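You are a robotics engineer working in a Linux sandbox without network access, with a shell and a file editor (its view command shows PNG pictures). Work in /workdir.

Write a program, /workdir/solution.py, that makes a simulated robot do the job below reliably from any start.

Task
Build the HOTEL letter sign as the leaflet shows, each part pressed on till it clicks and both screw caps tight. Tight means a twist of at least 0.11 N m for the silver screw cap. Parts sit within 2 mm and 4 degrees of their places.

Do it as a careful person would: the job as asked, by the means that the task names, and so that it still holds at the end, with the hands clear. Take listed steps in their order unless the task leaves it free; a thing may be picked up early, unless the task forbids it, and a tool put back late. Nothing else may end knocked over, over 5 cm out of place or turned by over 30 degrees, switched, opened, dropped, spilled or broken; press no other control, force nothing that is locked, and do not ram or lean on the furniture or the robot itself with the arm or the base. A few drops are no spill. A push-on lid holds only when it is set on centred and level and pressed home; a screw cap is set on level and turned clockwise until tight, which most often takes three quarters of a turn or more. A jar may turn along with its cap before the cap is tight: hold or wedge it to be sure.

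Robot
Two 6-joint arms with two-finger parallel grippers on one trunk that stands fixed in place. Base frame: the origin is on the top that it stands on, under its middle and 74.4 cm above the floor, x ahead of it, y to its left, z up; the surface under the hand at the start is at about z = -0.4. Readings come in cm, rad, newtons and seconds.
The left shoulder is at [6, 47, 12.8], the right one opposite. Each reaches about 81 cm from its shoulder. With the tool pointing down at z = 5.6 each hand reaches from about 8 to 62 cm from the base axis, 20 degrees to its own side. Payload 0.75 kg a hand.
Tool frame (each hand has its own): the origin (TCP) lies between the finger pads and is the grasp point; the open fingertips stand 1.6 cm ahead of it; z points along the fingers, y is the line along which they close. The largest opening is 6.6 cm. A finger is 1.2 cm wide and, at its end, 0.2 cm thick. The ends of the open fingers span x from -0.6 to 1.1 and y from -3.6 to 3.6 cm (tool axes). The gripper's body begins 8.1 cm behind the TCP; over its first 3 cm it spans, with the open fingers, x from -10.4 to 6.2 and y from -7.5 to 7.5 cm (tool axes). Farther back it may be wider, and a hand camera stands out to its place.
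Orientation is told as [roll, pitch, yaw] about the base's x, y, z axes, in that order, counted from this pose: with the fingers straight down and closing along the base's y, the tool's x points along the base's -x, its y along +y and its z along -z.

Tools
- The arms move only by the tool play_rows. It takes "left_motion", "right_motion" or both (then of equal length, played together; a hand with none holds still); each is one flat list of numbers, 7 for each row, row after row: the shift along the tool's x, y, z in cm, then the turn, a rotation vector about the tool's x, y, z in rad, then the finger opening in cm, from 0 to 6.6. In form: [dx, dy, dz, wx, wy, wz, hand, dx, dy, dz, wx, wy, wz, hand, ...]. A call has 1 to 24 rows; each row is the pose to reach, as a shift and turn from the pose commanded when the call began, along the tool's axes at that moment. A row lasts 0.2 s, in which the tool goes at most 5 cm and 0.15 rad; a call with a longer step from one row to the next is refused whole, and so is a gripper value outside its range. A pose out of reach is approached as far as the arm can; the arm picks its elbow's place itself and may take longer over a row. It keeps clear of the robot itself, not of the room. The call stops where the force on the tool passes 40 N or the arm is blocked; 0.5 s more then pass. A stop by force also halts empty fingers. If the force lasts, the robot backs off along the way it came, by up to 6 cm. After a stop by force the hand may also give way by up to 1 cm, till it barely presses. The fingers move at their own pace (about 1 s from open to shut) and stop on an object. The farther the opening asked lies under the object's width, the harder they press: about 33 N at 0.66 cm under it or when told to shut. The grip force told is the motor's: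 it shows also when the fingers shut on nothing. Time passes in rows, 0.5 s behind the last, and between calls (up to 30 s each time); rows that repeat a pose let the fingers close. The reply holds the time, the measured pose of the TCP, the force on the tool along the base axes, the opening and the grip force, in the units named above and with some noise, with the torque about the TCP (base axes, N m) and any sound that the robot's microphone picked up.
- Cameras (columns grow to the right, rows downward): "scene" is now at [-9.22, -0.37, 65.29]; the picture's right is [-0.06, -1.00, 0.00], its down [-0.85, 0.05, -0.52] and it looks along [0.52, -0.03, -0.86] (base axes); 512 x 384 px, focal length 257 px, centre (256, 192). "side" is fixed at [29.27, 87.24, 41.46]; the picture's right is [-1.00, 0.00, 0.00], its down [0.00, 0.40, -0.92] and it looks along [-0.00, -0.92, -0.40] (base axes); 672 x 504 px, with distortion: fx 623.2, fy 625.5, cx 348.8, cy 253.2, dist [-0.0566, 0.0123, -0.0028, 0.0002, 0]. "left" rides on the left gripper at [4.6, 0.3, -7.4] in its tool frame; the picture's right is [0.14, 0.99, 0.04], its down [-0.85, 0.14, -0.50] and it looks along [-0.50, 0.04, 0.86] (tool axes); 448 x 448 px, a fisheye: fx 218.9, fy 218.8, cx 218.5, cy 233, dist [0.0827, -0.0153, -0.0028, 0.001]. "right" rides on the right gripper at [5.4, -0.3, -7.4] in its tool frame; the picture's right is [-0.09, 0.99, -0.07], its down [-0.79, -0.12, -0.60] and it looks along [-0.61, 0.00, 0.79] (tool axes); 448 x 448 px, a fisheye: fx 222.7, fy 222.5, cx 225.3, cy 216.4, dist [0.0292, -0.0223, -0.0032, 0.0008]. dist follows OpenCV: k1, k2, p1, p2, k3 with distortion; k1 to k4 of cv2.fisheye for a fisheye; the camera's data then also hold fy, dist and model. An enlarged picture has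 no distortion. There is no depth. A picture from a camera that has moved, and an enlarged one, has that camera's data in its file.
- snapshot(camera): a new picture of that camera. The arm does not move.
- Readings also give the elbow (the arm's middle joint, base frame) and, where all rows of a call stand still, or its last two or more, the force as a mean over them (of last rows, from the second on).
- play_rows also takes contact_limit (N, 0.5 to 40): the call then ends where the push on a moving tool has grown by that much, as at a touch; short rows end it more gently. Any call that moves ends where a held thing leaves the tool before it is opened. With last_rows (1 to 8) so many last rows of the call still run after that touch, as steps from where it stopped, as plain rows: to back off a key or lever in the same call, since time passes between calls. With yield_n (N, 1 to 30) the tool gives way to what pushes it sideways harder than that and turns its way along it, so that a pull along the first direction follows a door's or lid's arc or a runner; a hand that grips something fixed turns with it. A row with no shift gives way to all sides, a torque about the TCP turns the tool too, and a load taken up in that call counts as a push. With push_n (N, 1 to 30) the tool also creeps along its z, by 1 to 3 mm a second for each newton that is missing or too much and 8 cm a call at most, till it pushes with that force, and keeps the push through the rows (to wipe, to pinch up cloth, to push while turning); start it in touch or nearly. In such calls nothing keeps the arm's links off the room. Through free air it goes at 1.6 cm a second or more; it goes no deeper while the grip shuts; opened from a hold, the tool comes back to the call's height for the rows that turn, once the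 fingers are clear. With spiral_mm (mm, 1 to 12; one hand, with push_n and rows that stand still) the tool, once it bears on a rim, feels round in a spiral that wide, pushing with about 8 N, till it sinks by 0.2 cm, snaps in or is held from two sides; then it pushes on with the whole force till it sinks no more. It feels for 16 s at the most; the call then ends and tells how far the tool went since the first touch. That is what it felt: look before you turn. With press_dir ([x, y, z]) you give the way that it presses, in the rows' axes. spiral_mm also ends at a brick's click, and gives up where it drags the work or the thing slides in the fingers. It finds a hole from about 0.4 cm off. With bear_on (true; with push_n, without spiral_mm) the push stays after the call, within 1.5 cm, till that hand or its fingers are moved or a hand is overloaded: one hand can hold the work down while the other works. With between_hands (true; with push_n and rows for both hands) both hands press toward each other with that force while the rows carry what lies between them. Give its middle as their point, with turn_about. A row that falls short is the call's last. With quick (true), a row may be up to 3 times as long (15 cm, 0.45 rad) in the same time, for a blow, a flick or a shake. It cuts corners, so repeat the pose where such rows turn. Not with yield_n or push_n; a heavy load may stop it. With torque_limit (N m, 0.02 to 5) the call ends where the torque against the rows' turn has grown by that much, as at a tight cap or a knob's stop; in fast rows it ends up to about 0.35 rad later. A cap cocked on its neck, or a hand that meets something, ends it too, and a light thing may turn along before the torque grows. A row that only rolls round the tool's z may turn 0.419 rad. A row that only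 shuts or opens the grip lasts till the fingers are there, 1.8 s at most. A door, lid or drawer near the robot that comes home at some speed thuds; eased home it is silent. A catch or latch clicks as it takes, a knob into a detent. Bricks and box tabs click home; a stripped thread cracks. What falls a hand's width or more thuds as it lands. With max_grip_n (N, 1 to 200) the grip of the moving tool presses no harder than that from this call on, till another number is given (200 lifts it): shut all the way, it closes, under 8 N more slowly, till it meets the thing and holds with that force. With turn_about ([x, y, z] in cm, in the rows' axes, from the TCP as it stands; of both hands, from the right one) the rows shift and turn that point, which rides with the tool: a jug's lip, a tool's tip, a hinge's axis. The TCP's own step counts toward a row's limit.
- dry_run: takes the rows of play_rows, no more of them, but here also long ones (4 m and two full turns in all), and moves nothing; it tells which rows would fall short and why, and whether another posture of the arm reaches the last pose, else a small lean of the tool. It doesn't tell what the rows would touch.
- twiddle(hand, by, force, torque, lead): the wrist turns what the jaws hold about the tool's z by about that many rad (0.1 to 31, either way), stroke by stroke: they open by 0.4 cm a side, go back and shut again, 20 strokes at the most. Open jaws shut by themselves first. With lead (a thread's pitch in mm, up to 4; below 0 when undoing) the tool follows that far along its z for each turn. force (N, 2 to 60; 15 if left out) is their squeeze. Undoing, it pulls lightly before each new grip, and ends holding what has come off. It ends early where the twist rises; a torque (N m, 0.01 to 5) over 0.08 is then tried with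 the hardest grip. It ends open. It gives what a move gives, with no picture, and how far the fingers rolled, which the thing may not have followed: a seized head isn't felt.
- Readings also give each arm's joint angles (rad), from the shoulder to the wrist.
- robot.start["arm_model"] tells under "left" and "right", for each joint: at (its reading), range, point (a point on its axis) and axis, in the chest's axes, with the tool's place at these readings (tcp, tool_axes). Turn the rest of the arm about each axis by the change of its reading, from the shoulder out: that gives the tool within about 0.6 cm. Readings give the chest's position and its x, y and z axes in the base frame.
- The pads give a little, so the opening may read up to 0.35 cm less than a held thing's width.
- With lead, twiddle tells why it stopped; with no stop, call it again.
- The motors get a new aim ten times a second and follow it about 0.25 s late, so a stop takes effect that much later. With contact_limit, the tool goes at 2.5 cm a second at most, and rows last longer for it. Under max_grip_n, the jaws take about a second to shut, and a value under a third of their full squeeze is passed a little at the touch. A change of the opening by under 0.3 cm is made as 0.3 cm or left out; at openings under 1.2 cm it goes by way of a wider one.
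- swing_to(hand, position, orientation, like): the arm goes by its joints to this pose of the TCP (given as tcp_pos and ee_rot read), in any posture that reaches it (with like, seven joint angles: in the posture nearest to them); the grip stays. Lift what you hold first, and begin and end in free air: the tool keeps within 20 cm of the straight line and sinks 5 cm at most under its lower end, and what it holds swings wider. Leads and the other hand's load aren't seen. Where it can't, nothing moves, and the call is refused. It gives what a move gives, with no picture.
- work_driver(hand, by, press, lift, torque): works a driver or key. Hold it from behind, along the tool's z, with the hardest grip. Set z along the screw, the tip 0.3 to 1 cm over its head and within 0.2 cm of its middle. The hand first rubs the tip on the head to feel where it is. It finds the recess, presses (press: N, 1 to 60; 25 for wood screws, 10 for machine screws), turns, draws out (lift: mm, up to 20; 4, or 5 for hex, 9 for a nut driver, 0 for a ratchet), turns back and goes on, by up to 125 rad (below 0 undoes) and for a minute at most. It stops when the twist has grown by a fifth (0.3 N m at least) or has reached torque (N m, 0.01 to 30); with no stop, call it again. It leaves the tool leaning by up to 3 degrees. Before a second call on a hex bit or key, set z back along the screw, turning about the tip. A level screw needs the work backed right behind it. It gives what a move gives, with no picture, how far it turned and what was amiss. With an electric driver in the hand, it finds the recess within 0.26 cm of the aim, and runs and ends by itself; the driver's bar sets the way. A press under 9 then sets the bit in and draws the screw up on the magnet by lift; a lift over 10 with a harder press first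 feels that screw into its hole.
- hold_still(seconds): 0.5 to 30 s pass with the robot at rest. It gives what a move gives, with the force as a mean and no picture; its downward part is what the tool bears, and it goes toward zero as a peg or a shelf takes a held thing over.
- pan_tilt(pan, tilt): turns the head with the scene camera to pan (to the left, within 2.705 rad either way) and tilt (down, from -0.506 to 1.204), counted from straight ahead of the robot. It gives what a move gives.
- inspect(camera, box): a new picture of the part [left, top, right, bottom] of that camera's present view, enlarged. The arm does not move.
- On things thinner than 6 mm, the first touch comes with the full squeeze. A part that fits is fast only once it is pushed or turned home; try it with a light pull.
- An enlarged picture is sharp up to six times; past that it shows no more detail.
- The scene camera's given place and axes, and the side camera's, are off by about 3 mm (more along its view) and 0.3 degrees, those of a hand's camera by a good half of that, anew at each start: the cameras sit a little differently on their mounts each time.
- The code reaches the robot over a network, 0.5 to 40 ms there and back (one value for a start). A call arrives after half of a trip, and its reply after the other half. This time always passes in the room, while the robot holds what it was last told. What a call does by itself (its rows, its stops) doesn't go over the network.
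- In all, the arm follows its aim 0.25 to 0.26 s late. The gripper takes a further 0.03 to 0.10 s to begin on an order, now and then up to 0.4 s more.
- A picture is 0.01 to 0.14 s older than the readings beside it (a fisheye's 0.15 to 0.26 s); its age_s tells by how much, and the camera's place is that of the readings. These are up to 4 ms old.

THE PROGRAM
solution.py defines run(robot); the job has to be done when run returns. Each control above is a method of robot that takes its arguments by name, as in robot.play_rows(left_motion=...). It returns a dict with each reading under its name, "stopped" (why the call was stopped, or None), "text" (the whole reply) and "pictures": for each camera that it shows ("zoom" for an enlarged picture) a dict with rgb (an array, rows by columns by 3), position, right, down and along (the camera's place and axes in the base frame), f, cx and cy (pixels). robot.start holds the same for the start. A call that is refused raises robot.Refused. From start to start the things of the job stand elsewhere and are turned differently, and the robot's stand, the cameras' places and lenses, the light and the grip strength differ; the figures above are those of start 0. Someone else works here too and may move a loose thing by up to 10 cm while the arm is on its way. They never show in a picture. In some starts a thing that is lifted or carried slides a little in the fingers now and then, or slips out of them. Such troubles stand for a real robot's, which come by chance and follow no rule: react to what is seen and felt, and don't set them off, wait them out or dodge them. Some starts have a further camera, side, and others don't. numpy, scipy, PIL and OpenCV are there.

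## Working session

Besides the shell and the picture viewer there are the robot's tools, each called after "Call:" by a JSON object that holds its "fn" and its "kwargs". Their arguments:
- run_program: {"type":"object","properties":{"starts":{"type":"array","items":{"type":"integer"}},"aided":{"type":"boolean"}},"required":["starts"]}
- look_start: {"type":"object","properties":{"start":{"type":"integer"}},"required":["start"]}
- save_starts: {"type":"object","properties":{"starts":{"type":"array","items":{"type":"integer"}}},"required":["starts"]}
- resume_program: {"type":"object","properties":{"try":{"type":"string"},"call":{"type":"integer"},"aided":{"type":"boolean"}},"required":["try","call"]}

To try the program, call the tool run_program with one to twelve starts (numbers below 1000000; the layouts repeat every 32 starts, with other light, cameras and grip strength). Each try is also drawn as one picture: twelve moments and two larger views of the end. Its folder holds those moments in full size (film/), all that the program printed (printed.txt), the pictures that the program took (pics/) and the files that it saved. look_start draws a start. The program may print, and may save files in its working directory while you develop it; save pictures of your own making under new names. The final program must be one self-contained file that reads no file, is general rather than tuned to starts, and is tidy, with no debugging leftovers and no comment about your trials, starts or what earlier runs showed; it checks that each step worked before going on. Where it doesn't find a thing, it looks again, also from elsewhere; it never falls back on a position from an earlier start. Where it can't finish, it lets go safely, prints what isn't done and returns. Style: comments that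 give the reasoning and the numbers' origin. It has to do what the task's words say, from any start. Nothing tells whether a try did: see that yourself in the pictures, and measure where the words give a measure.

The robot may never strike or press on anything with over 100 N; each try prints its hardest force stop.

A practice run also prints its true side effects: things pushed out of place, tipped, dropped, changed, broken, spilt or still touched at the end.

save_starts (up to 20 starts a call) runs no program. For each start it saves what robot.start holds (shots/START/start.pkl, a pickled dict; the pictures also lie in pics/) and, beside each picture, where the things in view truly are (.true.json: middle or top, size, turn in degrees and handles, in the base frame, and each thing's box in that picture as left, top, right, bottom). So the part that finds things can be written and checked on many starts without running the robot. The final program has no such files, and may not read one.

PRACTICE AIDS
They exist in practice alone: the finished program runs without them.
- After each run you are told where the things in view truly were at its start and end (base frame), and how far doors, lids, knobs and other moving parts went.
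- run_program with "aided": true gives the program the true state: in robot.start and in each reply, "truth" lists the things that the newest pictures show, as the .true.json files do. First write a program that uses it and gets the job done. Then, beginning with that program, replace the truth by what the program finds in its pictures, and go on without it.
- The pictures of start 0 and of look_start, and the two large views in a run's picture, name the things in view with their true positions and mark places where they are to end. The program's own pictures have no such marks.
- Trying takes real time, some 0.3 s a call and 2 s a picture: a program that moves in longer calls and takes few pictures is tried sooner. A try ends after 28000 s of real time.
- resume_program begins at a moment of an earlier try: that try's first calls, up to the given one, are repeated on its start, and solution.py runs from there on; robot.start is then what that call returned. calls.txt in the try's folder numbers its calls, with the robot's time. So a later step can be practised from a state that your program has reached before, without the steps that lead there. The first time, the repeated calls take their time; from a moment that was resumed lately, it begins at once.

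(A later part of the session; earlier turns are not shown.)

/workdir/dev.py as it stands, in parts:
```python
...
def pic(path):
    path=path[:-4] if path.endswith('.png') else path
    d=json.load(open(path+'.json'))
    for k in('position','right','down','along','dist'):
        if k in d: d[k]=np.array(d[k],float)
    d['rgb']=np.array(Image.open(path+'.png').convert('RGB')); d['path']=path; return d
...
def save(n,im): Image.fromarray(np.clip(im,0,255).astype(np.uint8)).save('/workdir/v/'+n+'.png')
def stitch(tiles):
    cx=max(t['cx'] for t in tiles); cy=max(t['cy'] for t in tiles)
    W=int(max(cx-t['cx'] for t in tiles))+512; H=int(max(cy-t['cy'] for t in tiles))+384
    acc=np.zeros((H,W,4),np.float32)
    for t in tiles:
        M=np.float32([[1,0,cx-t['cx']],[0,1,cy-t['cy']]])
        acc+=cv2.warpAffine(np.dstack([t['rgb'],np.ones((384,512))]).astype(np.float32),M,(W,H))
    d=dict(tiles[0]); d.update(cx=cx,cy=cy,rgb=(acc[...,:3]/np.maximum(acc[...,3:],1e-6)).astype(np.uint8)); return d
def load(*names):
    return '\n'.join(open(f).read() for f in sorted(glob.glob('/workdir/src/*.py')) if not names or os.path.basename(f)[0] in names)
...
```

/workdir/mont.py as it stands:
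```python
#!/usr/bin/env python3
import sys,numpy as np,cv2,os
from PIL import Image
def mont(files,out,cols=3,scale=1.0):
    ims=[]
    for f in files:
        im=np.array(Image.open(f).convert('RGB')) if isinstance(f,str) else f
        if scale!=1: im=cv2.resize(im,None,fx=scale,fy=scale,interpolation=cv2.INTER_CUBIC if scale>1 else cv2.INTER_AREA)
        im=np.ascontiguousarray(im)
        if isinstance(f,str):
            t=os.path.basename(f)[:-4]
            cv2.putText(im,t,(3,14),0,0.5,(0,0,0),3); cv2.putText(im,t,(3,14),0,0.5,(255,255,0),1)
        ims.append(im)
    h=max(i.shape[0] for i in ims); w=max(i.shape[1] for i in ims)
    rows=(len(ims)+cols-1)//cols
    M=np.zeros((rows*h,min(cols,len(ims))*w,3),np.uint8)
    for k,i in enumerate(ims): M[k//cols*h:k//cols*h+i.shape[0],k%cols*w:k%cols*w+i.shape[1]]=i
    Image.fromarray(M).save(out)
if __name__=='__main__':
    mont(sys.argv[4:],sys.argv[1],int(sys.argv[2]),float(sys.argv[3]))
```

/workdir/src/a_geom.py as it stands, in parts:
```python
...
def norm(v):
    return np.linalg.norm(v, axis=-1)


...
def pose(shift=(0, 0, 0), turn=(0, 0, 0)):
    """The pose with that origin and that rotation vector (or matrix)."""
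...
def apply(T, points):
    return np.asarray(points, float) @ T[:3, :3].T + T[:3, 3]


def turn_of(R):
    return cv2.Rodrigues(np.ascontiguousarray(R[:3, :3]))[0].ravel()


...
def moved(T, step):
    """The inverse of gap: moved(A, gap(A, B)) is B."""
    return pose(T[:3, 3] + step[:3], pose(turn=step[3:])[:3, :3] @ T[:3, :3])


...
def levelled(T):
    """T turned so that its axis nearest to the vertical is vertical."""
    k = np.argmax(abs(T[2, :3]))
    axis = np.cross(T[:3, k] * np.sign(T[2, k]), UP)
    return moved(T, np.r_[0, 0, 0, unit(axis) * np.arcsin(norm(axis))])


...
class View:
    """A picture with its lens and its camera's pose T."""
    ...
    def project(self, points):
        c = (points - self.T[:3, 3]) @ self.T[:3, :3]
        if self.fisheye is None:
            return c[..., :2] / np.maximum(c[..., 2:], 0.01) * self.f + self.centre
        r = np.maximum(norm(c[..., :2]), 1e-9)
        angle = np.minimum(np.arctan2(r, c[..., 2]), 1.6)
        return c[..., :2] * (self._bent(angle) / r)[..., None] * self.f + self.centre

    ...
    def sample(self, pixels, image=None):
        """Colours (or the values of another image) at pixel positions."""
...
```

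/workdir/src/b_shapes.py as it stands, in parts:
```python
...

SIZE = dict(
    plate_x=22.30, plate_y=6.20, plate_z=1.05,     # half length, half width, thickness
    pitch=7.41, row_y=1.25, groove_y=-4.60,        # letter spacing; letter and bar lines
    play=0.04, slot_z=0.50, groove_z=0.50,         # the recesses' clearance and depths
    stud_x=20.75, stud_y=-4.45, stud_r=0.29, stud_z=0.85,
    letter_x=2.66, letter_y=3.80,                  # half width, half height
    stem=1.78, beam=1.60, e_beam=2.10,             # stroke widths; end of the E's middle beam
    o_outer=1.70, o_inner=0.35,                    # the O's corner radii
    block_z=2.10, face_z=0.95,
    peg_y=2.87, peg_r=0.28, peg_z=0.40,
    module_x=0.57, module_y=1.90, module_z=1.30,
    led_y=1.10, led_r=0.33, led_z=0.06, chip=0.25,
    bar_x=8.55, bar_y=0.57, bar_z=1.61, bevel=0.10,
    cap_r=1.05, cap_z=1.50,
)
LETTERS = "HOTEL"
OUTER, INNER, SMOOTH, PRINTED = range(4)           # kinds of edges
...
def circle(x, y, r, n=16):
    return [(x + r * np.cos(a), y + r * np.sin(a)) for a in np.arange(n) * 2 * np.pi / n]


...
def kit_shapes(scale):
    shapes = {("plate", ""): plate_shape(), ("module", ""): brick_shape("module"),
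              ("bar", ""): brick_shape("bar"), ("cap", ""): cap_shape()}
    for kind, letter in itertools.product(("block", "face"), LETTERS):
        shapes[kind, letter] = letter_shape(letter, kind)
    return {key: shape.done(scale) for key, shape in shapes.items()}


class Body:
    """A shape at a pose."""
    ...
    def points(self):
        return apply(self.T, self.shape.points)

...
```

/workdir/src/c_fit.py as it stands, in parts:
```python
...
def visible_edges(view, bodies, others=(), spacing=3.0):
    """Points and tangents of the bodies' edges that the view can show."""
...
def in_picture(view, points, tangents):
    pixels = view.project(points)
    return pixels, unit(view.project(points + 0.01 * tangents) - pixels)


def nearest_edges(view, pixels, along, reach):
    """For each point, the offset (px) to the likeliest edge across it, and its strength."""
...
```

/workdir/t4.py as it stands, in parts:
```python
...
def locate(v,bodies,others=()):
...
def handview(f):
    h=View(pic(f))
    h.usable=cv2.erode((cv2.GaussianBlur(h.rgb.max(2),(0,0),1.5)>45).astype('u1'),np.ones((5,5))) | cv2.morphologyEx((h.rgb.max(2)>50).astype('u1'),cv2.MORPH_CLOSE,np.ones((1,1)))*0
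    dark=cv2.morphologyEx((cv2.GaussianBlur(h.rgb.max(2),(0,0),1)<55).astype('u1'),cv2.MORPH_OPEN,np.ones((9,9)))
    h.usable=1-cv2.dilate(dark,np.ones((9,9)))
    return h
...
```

View /workdir/v/a.png

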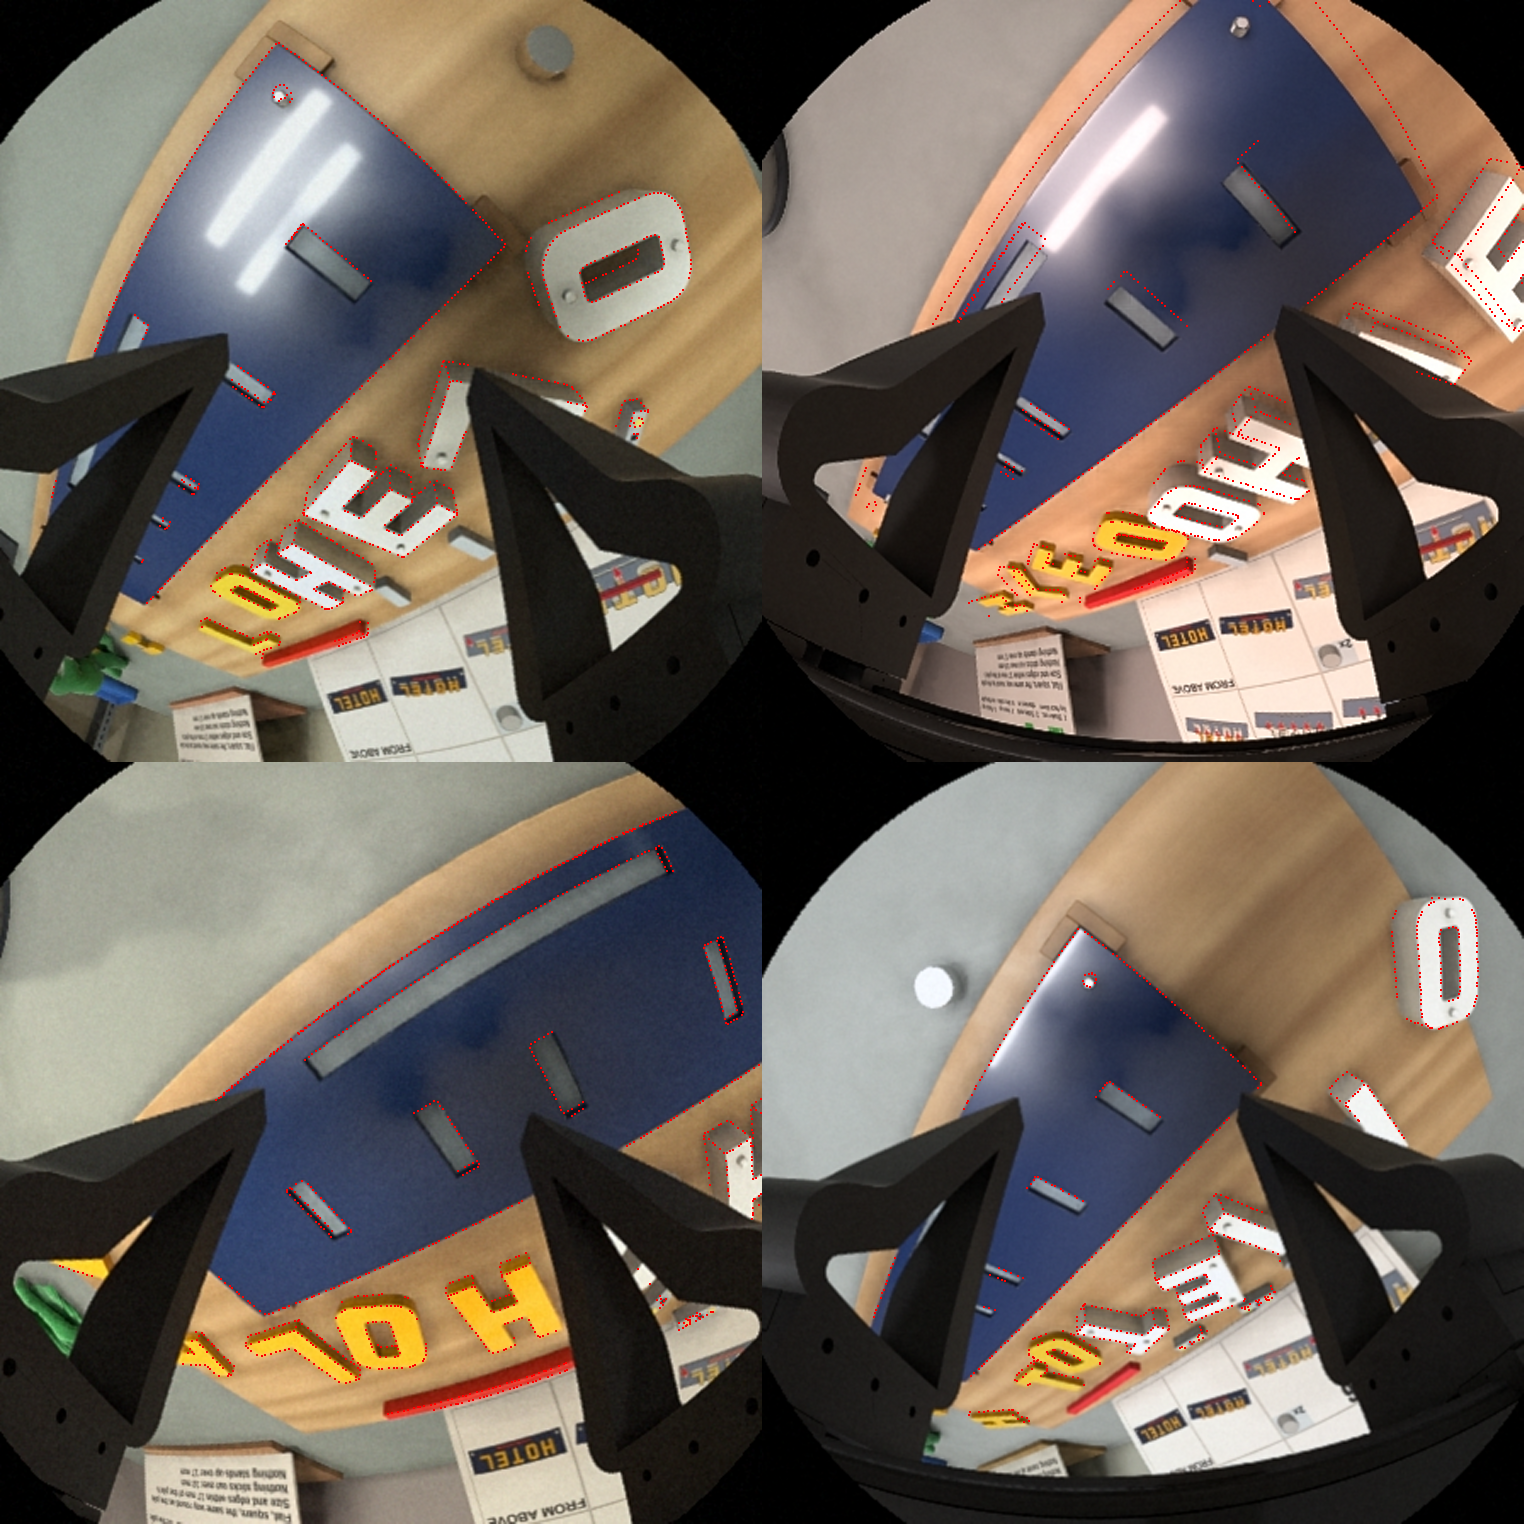

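```bash
cd /workdir; cat > t5.py <<'EOF'
from t4 import *
from scipy.spatial import cKDTree
D=pickle.load(open('cal.pkl','rb'))
names=[k for k in SIZE if k not in('peg_y','peg_r','peg_z','bevel','cap_r','cap_z','letter_y')]
W={}
for s,d in D.items():
    S=kit_shapes(d['k']); B=[Body(S[k,l],T,k,l) for k,l,T in d['bodies']]
    v=View(stitch([pic(f) for f in sorted(glob.glob(f'runs/005_start{s}/pics/*zoom.png'))[:8]]))
    V=[]
    for fn,T0,T,sc,e in d['views']:
        h=handview(fn); h.T0=T0; h.fn=fn; h.T=T
        if sc<0.8:
            good=[x for x in d['views'] if x[3]>.75 and x[0][-8:]==fn[-8:]]
            g=min(good,key=lambda x:norm(gap(x[1],T0)*[1,1,1,20,20,20]))
            h.T=moved(T0,gap(g[1],g[2])); sc=locate(h,B).score
        if sc>0.72: V.append(h)
        else: print('bad',fn,sc)
    C=levelled(B[0].T)@inv(B[0].T)
    for x in V+[v]+B: x.T=C@x.T
    for b in B: b.T=levelled(b.T)
    W[s]=(d['k'],B,[v]+V)
for it in range(5):
    n=len(names); H=np.zeros((n,n)); g=np.zeros(n); keep={}
    for s,(k,B,V) in W.items():
        S=kit_shapes(k); dS={key:[] for key in S}
        for nm in names:
            SIZE[nm]+=1e-6; S2=kit_shapes(k); SIZE[nm]-=1e-6
            for key in S:
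                d=(S2[key].points-S[key].points)/1e-6 if S2[key].points.shape==S[key].points.shape else S[key].points*0
                if key[0]!='plate': d=d+[0,0,.5*(nm==key[0]+'_z')*k-(nm=='plate_z')*k]
                dS[key].append(d)
        dS={a:np.stack(b,1) for a,b in dS.items()}; tree={a:cKDTree(b.points) for a,b in S.items()}
        for b in B:
            b.shape=S[b.kind,b.letter]
            if b.kind!='plate': b.T[2,3]=B[0].T[2,3]+(SIZE[b.kind+'_z']/2-SIZE['plate_z'])*k
        m=n+3*len(B)+6*len(V)+3; A=np.zeros((m,m)); r=np.zeros(m); rs=[]
        for j,v in enumerate(V):
            if j>0 and j%2 and it<4: continue
            for i,b in enumerate(B):
                p,t=visible_edges(v,[b],[x for x in B if norm(x.T[:3,3]-b.T[:3,3])<12])
                if len(p)<5: continue
                px,al=in_picture(v,p,t); off,st=nearest_edges(v,px,al,3 if it<2 else 2); ac=al[:,::-1]*[1,-1]
                rate=np.einsum('nki,ni->nk',(v.project(p[:,None]+.01*np.eye(3))-px[:,None])*100,ac)
                idx=tree[b.kind,b.letter].query(apply(inv(b.T),p))[1]
                a1,a0=[v.sample(px+ac*(off+q)[:,None]).mean(1) for q in(1.5,-1.5)]
                J=np.c_[np.einsum('nki,ni->nk',dS[b.kind,b.letter][idx],rate@b.T[:3,:3]),np.c_[rate[:,:2],np.cross(p-b.T[:3,3],rate)[:,2]]*(i>0),-rate,-np.cross(p-v.T[:3,3],rate),(a0-a1)/(a0+a1+1)]
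                ix=np.r_[:n,n+3*i:n+3*i+3,n+3*len(B)+6*j:n+3*len(B)+6*j+6,m-1-(0 if j==0 else 1+('left' in v.fn))]
                w=st/(1+(off/1.)**2)**2*(5 if j==0 else 1)
                A[np.ix_(ix,ix)]+=J.T@(J*w[:,None]); r[ix]+=J.T@(w*off); rs.append(off[st>.5])
        A+=np.eye(m)*10
        X=np.linalg.solve(A[n:,n:],np.c_[A[n:,:n],r[n:]]); keep[s]=X
        H+=A[:n,:n]-A[:n,n:]@X[:,:n]; g+=r[:n]-A[:n,n:]@X[:,n]
        if it==4: print(s,k,np.median(abs(np.concatenate(rs))),np.linalg.solve(A,r)[:n].round(2),X[-3:,n])
    d=np.linalg.solve(H,g)
    for nm,x in zip(names,d): SIZE[nm]+=x
    for s,(k,B,V) in W.items():
        x=keep[s][:,n]-keep[s][:,:n]@d
        for i,b in enumerate(B): b.T=moved(b.T,np.r_[x[3*i:3*i+2],0,0,0,x[3*i+2]])
        for j,v in enumerate(V): v.T=moved(v.T,x[3*len(B)+6*j:][:6])
print({k:round(float(v),3) for k,v in SIZE.items()})
pickle.dump({s:dict(k=k,bodies=[(b.kind,b.letter,b.T) for b in B],scene=V[0].T,views=[(v.fn,v.T0,v.T) for v in V[1:]]) for s,(k,B,V) in W.items()},open('cal2.pkl','wb'))
for s in D: print(gap(D[s]['scene'],W[s][2][0].T))
EOF
time python3 t5.py
```

```text
0 1.0 0.2195078581571579 [-0.02 -0.01 -0.01 -0.01  0.01  0.02  0.01 -0.01  0.01 -0.02  0.01  0.    0.01 -0.   -0.    0.    0.    0.01 -0.    0.    0.   -0.01 -0.02 -0.    0.    0.    0.   -0.01
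 -0.02 -0.01 -0.01] [-0.055 -0.071 -0.276]
5 1.046783625730994 0.3158184513449669 [-0.01 -0.01 -0.01 -0.01 -0.    0.   -0.   -0.03 -0.03 -0.01  0.01  0.01  0.    0.    0.01  0.01 -0.   -0.    0.02 -0.01 -0.02 -0.   -0.01 -0.03 -0.    0.   -0.03 -0.01
 -0.    0.   -0.06] [-0.17   0.132 -0.127]
8 1.0175438596491226 0.2994160130620003 [ 0.03  0.01 -0.    0.01  0.    0.    0.    0.02  0.02  0.02  0.01  0.   -0.    0.    0.   -0.01  0.   -0.    0.01  0.02  0.01  0.    0.   -0.    0.    0.   -0.03  0.01
  0.01 -0.01  0.  ] [-0.135 -0.055 -0.072]
24 0.9883040935672514 0.2974996492266655 [-0.02 -0.01 -0.01 -0.01 -0.   -0.01 -0.01 -0.03 -0.05 -0.02  0.01  0.    0.    0.    0.01  0.02 -0.    0.01 -0.01 -0.01 -0.02  0.01  0.   -0.03 -0.    0.01  0.04 -0.01
 -0.01  0.    0.  ] [-0.088 -0.089 -0.032]
{'plate_x': 22.316, 'plate_y': 6.161, 'plate_z': 1.056, 'pitch': 7.406, 'row_y': 1.324, 'groove_y': -4.575, 'play': 0.027, 'slot_z': 0.426, 'groove_z': 0.441, 'stud_x': 20.663, 'stud_y': -4.361, 'stud_r': 0.247, 'stud_z': 0.813, 'letter_x': 2.661, 'letter_y': 3.8, 'stem': 1.815, 'beam': 1.629, 'e_beam': 2.09, 'o_outer': 1.518, 'o_inner': 0.335, 'block_z': 2.035, 'face_z': 0.886, 'peg_y': 2.87, 'peg_r': 0.28, 'peg_z': 0.4, 'module_x': 0.562, 'module_y': 1.888, 'module_z': 1.268, 'led_y': 1.095, 'led_r': 0.307, 'led_z': 0.128, 'chip': 0.214, 'bar_x': 8.552, 'bar_y': 0.561, 'bar_z': 1.585, 'bevel': 0.1, 'cap_r': 1.05, 'cap_z': 1.5}
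[ 0.1    0.038  0.134 -0.001  0.002  0.001]
[-0.097  0.299  0.015 -0.004 -0.001 -0.   ]
[ 0.059  0.222  0.092 -0.004  0.001  0.   ]
[ 0.355  0.398  0.255 -0.007  0.006  0.001]
real	1m57.460s
user	2m7.142s
sys	0m1.534s
```

```bash
cd /workdir; python3 - <<'EOF'
import re
s=open('src/b_shapes.py').read()
a=s.index('SIZE = dict('); b=s.index('LETTERS =')
s=s[:a]+'''SIZE = dict(
    plate_x=23.5, plate_y=6.5, plate_z=1.1,        # half length, half width, thickness
    pitch=7.8, row_y=1.4, groove_y=-4.8,           # letter spacing; letter and bar lines
    play=0.03, slot_z=0.46, groove_z=0.46,         # the recesses' clearance and depths
    stud_x=21.75, stud_y=-4.6, stud_r=0.27, stud_z=0.86,
    letter_x=2.8, letter_y=4.0,                    # half width, half height
    stem=1.9, beam=1.7, e_beam=2.2,                # stroke widths; end of the E's middle beam
    o_outer=1.6, o_inner=0.35,                     # the O's corner radii
    block_z=2.2, face_z=1.0,
    peg_y=3.05, peg_r=0.3, peg_z=0.5,
    module_x=0.6, module_y=2.0, module_z=1.35,
    led_y=1.15, led_r=0.33, led_z=0.09, chip=0.23,
    bar_x=9.0, bar_y=0.6, bar_z=1.7, bevel=0.1,
    cap_r=1.1, cap_z=1.5,
)
'''+s[b:]
open('src/b_shapes.py','w').write(s)
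EOF
sed -i 's#/17.1#/18#; s#1.05\*k#1.1*k#' t4.py
cat > src/d_chain.py <<'EOF'


# --------------------------------------------------------------------------
# The arms
# --------------------------------------------------------------------------

DOWN = np.diag([-1.0, 1.0, -1.0])                  # the tool's axes at roll = pitch = yaw = 0


def spun(axis, angle):
    c, s = np.cos(angle), np.sin(angle)
    if axis == "x":
        return np.array([[1, 0, 0], [0, c, -s], [0, s, c]])
    if axis == "y":
        return np.array([[c, 0, s], [0, 1, 0], [-s, 0, c]])
    return np.array([[c, -s, 0], [s, c, 0], [0, 0, 1]])


class Chain:
    """One arm's kinematics: waist, shoulder, elbow, forearm roll, wrist bend, wrist roll.

    With all angles at zero the arm points straight up, and the joints turn
    about z, y, y, z, y, z. Lengths and ranges come from the robot's model.
    """

    def __init__(self, model, chest):
        points = np.array(model["point"]) + chest
        tool = pose(np.array(model["tcp"]) + chest, turn_of(np.array(model["tool_axes"]).T))
        self.shoulder = points[1]
        self.links = norm(np.diff([points[1], points[3], points[5], tool[:3, 3]], axis=0))
        real = [0, 1, 3, 4, 5, 6]                  # the model's third joint is a dummy
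        q = self.angles(tool)
        signs = np.sign((self.frames(q)[1] * np.array(model["axis"])[real]).sum(1))
        room = np.array(model["range"])[real] - np.array(model["at"])[real, None]
        self.limits = np.sort(q[:, None] + signs[:, None] * room)

    def frames(self, q):
        """The tool's pose, and each joint's axis and place."""
        R, p, axes, places = np.eye(3), self.shoulder, [], []
        lengths = (0, self.links[0], self.links[1], 0, self.links[2], 0)
        for axis, angle, length in zip("zyyzyz", q, lengths):
            R = R @ spun(axis, angle)
            axes.append(R[:, "xyz".index(axis)])
            places.append(p)
            p = p + length * R[:, 2]
        return pose(p, R), np.array(axes), np.array(places)

    def tool(self, q):
        return self.frames(q)[0]

    def jacobian(self, q, point=None):
        T, axes, places = self.frames(q)
        return np.c_[np.cross(axes, (T[:3, 3] if point is None else point) - places), axes].T

    def angles(self, T):
        upper, fore, hand = self.links
        w = T[:3, 3] - hand * T[:3, 2] - self.shoulder
        waist = np.arctan2(w[1], w[0])
        elbow = np.arccos(np.clip((w @ w - upper ** 2 - fore ** 2) / (2 * upper * fore), -1, 1))
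        shoulder = (np.arctan2(np.hypot(w[0], w[1]), w[2])
                    - np.arctan2(fore * np.sin(elbow), upper + fore * np.cos(elbow)))
        R = (spun("z", waist) @ spun("y", shoulder + elbow)).T @ T[:3, :3]
        return np.array([waist, shoulder, elbow, np.arctan2(R[1, 2], R[0, 2]),
                         np.arccos(np.clip(R[2, 2], -1, 1)), np.arctan2(R[2, 1], -R[2, 0])])


def read_pose(reply, hand):
    roll, pitch, yaw = reply[hand + "_ee_rot"]
    return pose(reply[hand + "_tcp_pos"],
                spun("z", yaw) @ spun("y", pitch) @ spun("x", roll) @ DOWN)
EOF
cat > t6.py <<'EOF'
from dev import *
exec(load(*'abcd'))
D=pickle.load(open('cal2.pkl','rb'))
np.set_printoptions(precision=1)
OUT={}
for s,d in D.items():
    st=pickle.load(open(f'shots/{s}/start.pkl','rb')); L=pickle.load(open(f'runs/005_start{s}/log.pkl','rb'))
    for h in ('left','right'):
        ch=Chain(st['arm_model'][h],np.array(st['chest position']))
        snaps=[(L[i-1][2],q['pictures'][h]) for i,(n,a,q,t) in enumerate(L) if n=='snapshot' and h in q['pictures']]
        rows=[]
        for fn,T0,T in d['views']:
            if h not in fn: continue
            r,p=min(snaps,key=lambda x:norm(x[1]['position']-T0[:3,3]))
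            rows.append((r,T0,T,inv(read_pose(r,h))@T0))
        M=rows[0][3]; G=np.array([gap(M,x[3]) for x in rows]); M=moved(M,G.mean(0))
        Q=np.array([ch.angles(x[1]@inv(M)) for x in rows]); DQ=np.array([ch.angles(x[2]@inv(M)) for x in rows])-Q
        TAU=np.array([ch.jacobian(q).T@np.r_[np.array(x[0][h+'_mean force'])/100,x[0][h+'_ft_torque']] for q,x in zip(Q,rows)])
        OUT[s,h]=(Q,DQ,TAU,M,[x[2] for x in rows],[x[0] for x in rows])
        print(s,h,'mount sd',G.std(0)*[10,10,10,1e3,1e3,1e3],'dq mean',DQ.mean(0)*1e3,'sd',DQ[:22].std(0)*1e3,'sd small',DQ[-11:].std(0)*1e3)
        if s==0 and h=='left':
            print(ch.limits.T)
            for q,dq,t in list(zip(Q,DQ,TAU))[:30]: print(q,dq*1e3,t*[1,1,1,10,10,10])
pickle.dump(OUT,open('cal3.pkl','wb'))
EOF
python3 t6.py
```

```text
Traceback (most recent call last):
  File "/workdir/t6.py", line 18, in <module>
    TAU=np.array([ch.jacobian(q).T@np.r_[np.array(x[0][h+'_mean force'])/100,x[0][h+'_ft_torque']] for q,x in zip(Q,rows)])
                                                  ~~~~^^^^^^^^^^^^^^^^^
KeyError: 'left_mean force'
```

```bash
cd /workdir; sed -i "s/x\[0\]\[h+'_mean force'\]/x[0].get(h+'_mean force',x[0][h+'_contact_force'])/" t6.py; python3 t6.py;  python3 -c "
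from dev import *
for s in (0,24):
  for n,a,q,t in pickle.load(open(f'runs/005_start{s}/log.pkl','rb')):
    x=[x for x in q['text'].split('\n') if not x.startswith(('left_','right_','chest','head','t:','taken')) and 'allow' not in x and 'times' not in x]
    if x: print(q.get('cmd'),x,q['stopped'])
"
```

```text
0 left mount sd [0.2 0.1 0.1 0.9 0.7 0.7] dq mean [-34.2 -27.9  47.7  28.4 -54.8  -5.4] sd [ 4.3 16.9 33.2  2.6 18.6  4.6] sd small [1.  1.3 2.  1.9 1.4 1.3]
[[-3.1 -1.6 -0.2 -3.1 -1.8 -3.1]
 [ 3.1  1.4  2.9  3.1  2.2  3.1]]
[-1.   0.4  1.5 -0.   1.2 -1. ] [-39.  -30.5  43.1  30.1 -51.8 -10.8] [-0.1 -0.6 -0.3 -1.2  0.6 -0.4]
[-1.   0.5  1.4 -0.   1.3 -1. ] [-37.  -24.6  36.9  26.6 -47.1  -8.2] [ 0.1  0.2  1.2 -0.   7.5  0. ]
[-1.   0.8  0.9 -0.   1.5 -1. ] [-32.1 -31.9  56.1  27.9 -59.6  -2.9] [-0.   0.4  1.4  0.2 10.2 -0. ]
[-1.1  1.2  0.1 -0.   1.8 -1.1] [ -28.6  -91.8  173.9   27.4 -124.     1.7] [ 0.5 -0.2  0.3  1.5  7.   0.4]
[-1.1  1.1  0.5  0.   1.6 -1.1] [-31.9 -53.5 100.   30.9 -84.6  -1.7] [  0.   -0.7  -1.9  -0.3 -18.4  -0.5]
[-1.   0.8  1.1 -0.   1.4 -1. ] [-31.4 -30.6  51.2  25.6 -56.3  -1.5] [ -0.2  -0.2  -1.5  -0.4 -11.1  -0. ]
[-1.1  0.5  1.3 -0.   1.3 -1.2] [-41.  -22.2  32.9  29.8 -46.  -11.5] [-0.1  0.1 -1.3 -0.4 -9.5  0.5]
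[-1.1  0.8  1.1 -0.   1.3  0. ] [-29.6 -25.2  44.   27.3 -52.3  -2.4] [-0.1  0.5  1.5 -0.8  9.7 -0.1]
[-1.   0.4  1.6 -0.   1.2 -0.2] [-37.3 -24.4  33.4  27.9 -45.  -10.4] [-0.2  0.1 -0.9 -0.6 -6.5  0.2]
[-0.9  0.6  1.1  0.   1.4  0.8] [-28.4 -28.7  43.8  27.3 -50.8  -0.3] [-0.   0.4  1.4 -0.1  8.9 -0.1]
[-1.1  0.3  1.6  0.   1.3  0.9] [-39.1 -20.3  26.1  29.5 -43.1 -11.3] [ 0.   0.1 -1.   0.4 -6.8 -0.1]
[-1.1  0.4  1.4 -0.   1.3  0.9] [-33.5 -16.2  23.5  27.1 -41.9  -3.8] [0.1 0.3 1.2 0.8 7.1 0.3]
[-0.9  0.5  1.3 -0.   1.4  1.1] [-31.9 -25.7  36.1  28.3 -47.2  -3.3] [ 0.1  0.2  1.1 -0.   6.9  0.1]
[-1.   0.6  1.3  0.   1.2  0. ] [-31.8 -23.1  38.   27.9 -48.8  -4.7] [-0.   0.4  1.3  0.6  8.   0.3]
[-0.9  0.7  1.2  0.   1.3 -0.6] [-32.  -32.9  52.3  28.7 -55.3  -4. ] [-0.1  0.3  1.3 -0.5  8.5  0.6]
[-1.1  0.3  1.7  0.1  1.1 -1.7] [-44.  -13.5  19.2  27.4 -33.2 -15.8] [-0.1 -0.  -1.3  0.2 -8.   0.5]
[-1.2  0.7  1.2  0.1  1.2 -2.2] [-40.3 -14.4  26.2  36.2 -43.3 -13.6] [0.1 0.2 1.2 0.2 7.6 0.4]
[-1.1  0.9  0.6  0.1  1.7 -1.1] [-30.5 -36.4  67.7  23.4 -63.6  -2.4] [-0.1  0.7  1.7 -0.7 13.4 -0. ]
[-1.   0.6  1.3  0.2  1.3 -2. ] [-39.4 -25.1  38.1  26.5 -45.7 -10.4] [-0.2  0.1 -1.1 -0.3 -8.5  0.4]
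[-1.2  0.8  1.1  0.1  1.1 -3. ] [-34.9  -7.3  13.6  33.3 -35.2  -7.1] [ 0.   0.3  1.4 -0.9  9.9  0.1]
[-1.1  0.8  1.  -0.1  1.5 -2.8] [-34.7 -13.   23.6  26.8 -47.8  -5.3] [-0.2  0.4  1.4  0.1  9.8 -0.4]
[-0.9  0.7  1.2  0.1  1.4 -2.6] [-34.7 -20.6  33.8  25.9 -44.5  -7.1] [ -0.2  -0.1  -1.4  -0.8 -10.   -0.5]
[-1.1  0.8  0.9  0.   1.4 -1.1] [-34.2 -29.   51.4  29.8 -58.6  -5.8] [ 0.2  0.6  1.5  1.3 10.9 -0.6]
[-1.1  0.8  0.9  0.   1.5 -1.1] [-32.2 -28.6  51.6  26.9 -57.9  -2.8] [-0.1  0.6  1.5 -0.7 10.7 -0.8]
[-1.1  0.8  0.9  0.   1.5 -1.1] [-33.4 -29.9  53.6  29.1 -59.7  -3.9] [-0.2  0.4  1.1 -0.7  7.8 -0.1]
[-1.1  0.8  0.9  0.   1.4 -1.1] [-32.2 -28.1  50.5  26.1 -57.   -2.5] [ 0.3 -0.4 -0.9  1.5 -5.5  0.5]
[-1.1  0.8  0.9  0.   1.4 -1.1] [-34.5 -28.4  50.9  29.8 -58.1  -5.3] [ 0.1 -0.5 -1.   0.7 -6.3  0.5]
[-1.1  0.8  0.9  0.   1.4 -1.1] [-32.9 -25.9  46.5  27.  -54.8  -3.6] [ -0.   -0.1  -1.3  -0.2 -11.    0.2]
[-1.1  0.8  0.9  0.   1.4 -1.1] [-35.5 -28.6  50.7  31.4 -58.1  -6.8] [ -0.3  -0.2  -1.6  -1.1 -13.2   0.1]
[-1.1  0.8  0.9  0.   1.4 -1.1] [-33.2 -25.2  46.2  26.6 -54.9  -3.5] [ -0.3  -0.2  -1.7  -1.2 -13.4  -0.1]
0 right mount sd [0.2 0.2 0.1 0.7 0.9 0.7] dq mean [  1.4 -22.   26.1  21.4 -11.3 -13.4] sd [ 2.7 14.2 30.5  3.3 16.2  3.6] sd small [0.6 0.6 0.9 1.  0.6 1.1]
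5 left mount sd [0.1 0.2 0.1 1.1 1.1 0.6] dq mean [ 19.6 -56.7  81.7 -37.1  -6.6 -10.1] sd [ 6.3 30.9 64.6  3.2 34.2  6.8] sd small [1.  2.  3.5 1.8 2.7 1.1]
5 right mount sd [0.1 0.2 0.2 1.2 0.7 0.7] dq mean [  7.   26.4 -53.7  10.   51.4  32. ] sd [ 4.2 10.5 19.4  2.5 12.6  7. ] sd small [0.8 1.1 1.5 0.9 0.8 1.1]
8 left mount sd [0.2 0.2 0.2 1.3 1.  0.7] dq mean [ 14.9 -21.7  42.9 -46.  -27.2 -29.1] sd [ 1.9 16.1 31.6  3.7 16.5  3.7] sd small [0.9 1.9 3.1 1.3 2.8 1.1]
8 right mount sd [0.2 0.2 0.1 0.7 0.9 0.6] dq mean [  5.4  -5.4  14.4  14.9 -10.1   5.4] sd [ 5.7 23.5 45.8  4.4 24.4  7.4] sd small [1.4 0.6 1.6 2.  1.7 2.3]
24 left mount sd [0.2 0.2 0.2 0.7 0.7 0.6] dq mean [ -4.9   9.7 -30.1  58.2  29.5 -56.3] sd [ 2.7 13.  21.   2.7 11.9  3.1] sd small [0.7 0.8 1.4 0.9 0.9 0.7]
24 right mount sd [0.2 0.1 0.2 0.6 0.8 0.6] dq mean [-23.2  21.2 -57.6  14.7  56.3 -22. ] sd [ 4.2  7.2 14.4  3.5  8.   6.3] sd small [1.8 0.9 1.8 2.3 1.4 2.8]
(array([28.349, -9.247, 10.822]), array([0., 0., 0.])) ['left hand out of reach, approached as far as the arm can: row 5 (row 5: the arm is stretched; short by 1.7 cm and 0.0 rad)'] None
(array([29.053,  6.532, 11.455]), array([0.  , 0.  , 1.45])) ['right hand out of reach, approached as far as the arm can: row 9 (row 9: the arm is stretched; short by 0.8 cm and 0.017 rad)'] None
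(array([32.651,  6.258, 11.128]), array([ 0.   ,  0.   , -0.014])) ['right hand out of reach, approached as far as the arm can: row 10 (row 10: the arm is stretched; short by 1.0 cm and 0.017 rad)'] None
(array([28.349, -9.247, 10.822]), array([0., 0., 0.])) ['left hand out of reach, approached as far as the arm can: row 5 (row 5: the arm is stretched; short by 1.6 cm and 0.0 rad)'] None
(array([29.053,  6.532, 11.455]), array([0.  , 0.  , 1.45])) ['right hand out of reach, approached as far as the arm can: row 9 (row 9: the arm is stretched; short by 0.8 cm and 0.017 rad)'] None
(array([32.651,  6.258, 11.128]), array([ 0.   ,  0.   , -0.014])) ['right hand out of reach, approached as far as the arm can: row 10 (row 10: the arm is stretched; short by 1.1 cm and 0.017 rad)'] None
```

```bash
cd /workdir; cat > t7.py <<'EOF'
from dev import *
exec(load(*'abcd'))
D=pickle.load(open('cal3.pkl','rb')); D2=pickle.load(open('cal2.pkl','rb'))
np.set_printoptions(precision=1)
for (s,h),(Q,DQ,TAU,M,TT,RR) in D.items():
    st=pickle.load(open(f'shots/{s}/start.pkl','rb')); ch=Chain(st['arm_model'][h],np.array(st['chest position']))
    A=[];Y=[]; prev=Q[0]; sg=np.zeros(6)
    for q,T,tau in zip(Q,TT,TAU):
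        R=ch.tool(q); J=ch.jacobian(q); p=R[:3,3]
        sg=np.clip(sg+(q-prev)/.003,-1,1); prev=q
        g=-ch.jacobian(q,p-12*R[:3,2])[2]/40
        Z=np.zeros((3,3))
        A.append(np.c_[J,np.r_[np.eye(3),Z],np.r_[R[:3,:3],Z],np.r_[np.cross(R[:3,:3].T,-R[:3,:3]@M[:3,3]).T,R[:3,:3]],np.r_[p-D2[s]['scene'][:3,3],0,0,0],J*g,J*sg, np.r_[np.cross(np.eye(3)[:2],p-ch.shoulder).T,np.eye(3)[:,:2]]])
        Y.append(gap(R,T@inv(M)))
    A=np.array(A);Y=np.array(Y); w=1/np.array([.05]*3+[.002]*3)
    for name,gs,bs in(('full',.02,.005),('nobl',.02,1e-6)):
        sd=np.r_[[.04]*6,[.5]*3,[.2]*3,[.003]*3,.01,[gs]*6,[bs]*6,[.003]*2]
        B=(A*w[:,None]).reshape(-1,len(sd)); x=np.linalg.solve(B.T@B+np.diag(sd**-2.),B.T@(Y*w).ravel())
        print(s,h,name,'res',(Y-A@x).std(0)*[10,10,10,1e3,1e3,1e3])
        if name=='full': print('   q',x[:6]*1e3,'base',x[6:9]*10,x[28:]*1e3,'mnt',x[9:12]*10,x[12:15]*1e3,'sc',round(x[15]*1e3,1),'\n   g',x[16:22]*1e3,'bl',x[22:28]*1e3)
EOF
python3 t7.py
```

```text
0 left full res [0.3 0.2 0.4 1.2 2.1 0.8]
   q [ -4.6   5.   -8.9  23.  -44.   26.3] base [-13.3  -1.2   2.5] [ 2.2 -4.3] mnt [1.5 1.  0.9] [ 0.2 -0.5  0.1] sc -2.0 
   g [ 0.  -3.1 22.3  3.3 -2.4 -0. ] bl [ 0.1 -0.  -0.1 -0.  -0.2 -0.1]
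0 left nobl res [0.3 0.2 0.4 1.3 2.1 0.8]
0 right full res [0.4 0.3 0.2 1.1 2.6 1. ]
   q [ -3.3  -9.6  17.6  17.7  -7.5 -17. ] base [-3.  -1.5 -1.1] [2.4 3.1] mnt [ 0.  -0.5 -1.3] [ 0.4 -0.3 -0. ] sc -3.4 
   g [  0.    3.9 -16.6 -24.8  -9.3   0. ] bl [-0.1 -0.  -0.   0.8 -0.1  0. ]
0 right nobl res [0.4 0.3 0.2 1.2 2.7 1. ]
5 left full res [0.3 0.2 0.3 0.8 2.4 0.7]
   q [ 13.   -3.7   4.3 -38.7  25.5 -16.4] base [-1.8 11.5  2.5] [-0.4 -3.3] mnt [ 2.8  1.2 -0.1] [ 2.6  0.8 -0.2] sc 1.1 
   g [ 0.   1.4 -8.8  9.9  2.9  0. ] bl [ 0.   0.2 -0.1  0.1 -0.1 -0. ]
5 left nobl res [0.3 0.2 0.3 0.8 2.4 0.7]
5 right full res [0.4 0.3 0.2 1.5 2.1 1.1]
   q [-6.2 -4.4 10.1 18.5 24.4 16.7] base [-1.6  8.2  1.8] [-0.9 -2.7] mnt [-0.8  1.3 -1.7] [ 6.8 -3.5 -0.1] sc 1.9 
   g [  0.    4.  -15.7 -18.   -1.9  -0. ] bl [-0.3  0.   0.1  0.4 -0.1 -0. ]
5 right nobl res [0.4 0.3 0.2 1.5 2.1 1.1]
8 left full res [0.4 0.3 0.2 1.3 2.3 1.2]
   q [ 16.4  -8.9   2.5 -41.5   0.4 -29.1] base [-2.2  2.6 -2.8] [-0.8  4.6] mnt [ 0.3 -0.4  2.4] [ 2.7 -1.6 -0.1] sc -1.6 
   g [ 0.  -0.9  2.8 -7.4 -7.4  0. ] bl [ 0.   0.  -0.3  0.1 -0.6 -0.2]
8 left nobl res [0.4 0.3 0.2 1.4 2.4 1.2]
8 right full res [0.9 0.8 0.4 2.  3.  1.9]
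   q [ -5.5   9.5 -10.4  20.2   2.3  -6.5] base [-2.7  0.3 -4.4] [-3.2 -2.6] mnt [ 2.3 -0.6 -1.7] [ 2.3 -0.4  0.1] sc -2.4 
   g [  0.   -4.   -0.6 -18.8  -5.   -0. ] bl [-0.3  0.1 -0.1  0.3 -0.2  0.2]
8 right nobl res [0.9 0.8 0.4 2.  3.  1.9]
24 left full res [0.3 0.4 0.8 2.4 1.9 1.1]
   q [-15.3 -14.6  43.   55.7  16.8 -67.4] base [ 6.1  1.6 -1.8] [ 1.7 -0.7] mnt [ 0.6 -0.3 -4. ] [ 0.5 -2.3 -0.3] sc -0.5 
   g [  0.   14.  -76.   -2.7  12.2   0. ] bl [-0.1  0.1 -0.2 -0.   0.2 -0.7]
24 left nobl res [0.3 0.4 0.8 2.4 2.  1.2]
24 right full res [0.7 0.5 0.4 1.7 2.3 1.6]
   q [-5.8 -6.8 18.5 11.7 22.7 -4.6] base [10.   2.4  0.8] [3. 5.] mnt [-0.1 -0.4 -4.6] [ 2.2 -1.3  0. ] sc -1.0 
   g [  0.    7.1 -32.3  -3.3  13.5   0. ] bl [-0.2 -0.1  0.   0.4  0.1 -0.2]
24 right nobl res [0.7 0.5 0.4 1.7 2.4 1.6]
```

```bash
cd /workdir
cat > t8.py <<'EOF'
from dev import *
exec(load(*'abcd'))
res=50
x,z=np.meshgrid(np.arange(-3.5,4,1/res),np.arange(-8,2.5,1/res))
ims=[]
for side in (-1,1):
    acc=[]
    for s in range(32):
        st=pickle.load(open(f'shots/{s}/start.pkl','rb'))
        for h in ('left','right'):
            v=View(st['pictures'][h]); v.T=inv(read_pose(st,h))@v.T
            acc.append(v.sample(v.project(np.stack([x,x*0+side*3.3,z],-1))))
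            if side==1: ims.append(np.r_[v.T[:3,3],v.T[:3,2],v.T[0,0]])
    im=(np.median(acc,0)*2.5).clip(0,255).astype('u1')
    for a in range(-3,4):
        for b in range(-8,3): cv2.circle(im,(int((a+3.5)*res),int((b+8)*res)),1 if a or b else 3,(255,0,0),-1)
    if side==-1: A=im
ims=np.array(ims); print(ims.min(0),ims.max(0))
# across
y,z=np.meshgrid(np.arange(2,9,1/res),np.arange(-8,2.5,1/res)); acc=[]
for s in range(32):
    st=pickle.load(open(f'shots/{s}/start.pkl','rb'))
    for h in ('left','right'):
        v=View(st['pictures'][h]); v.T=inv(read_pose(st,h))@v.T
        acc.append(v.sample(v.project(np.stack([np.minimum(0.6+(1.6-z)*0.31,2.6),y,z],-1))))
C=(np.median(acc,0)*2.5).clip(0,255).astype('u1')
for a in range(2,9):
    for b in range(-8,3): cv2.circle(C,(int((a-2+.3)*res),int((b+8)*res)),1 if a-3 or b else 3,(255,0,0),-1)
save('a',np.hstack([A,im,C]))
EOF
python3 t8.py
```

```text
[ 4.247 -0.806 -7.625 -0.644 -0.102  0.765 -0.167] [ 5.59   0.865 -6.994 -0.502  0.109  0.864  0.179]
```

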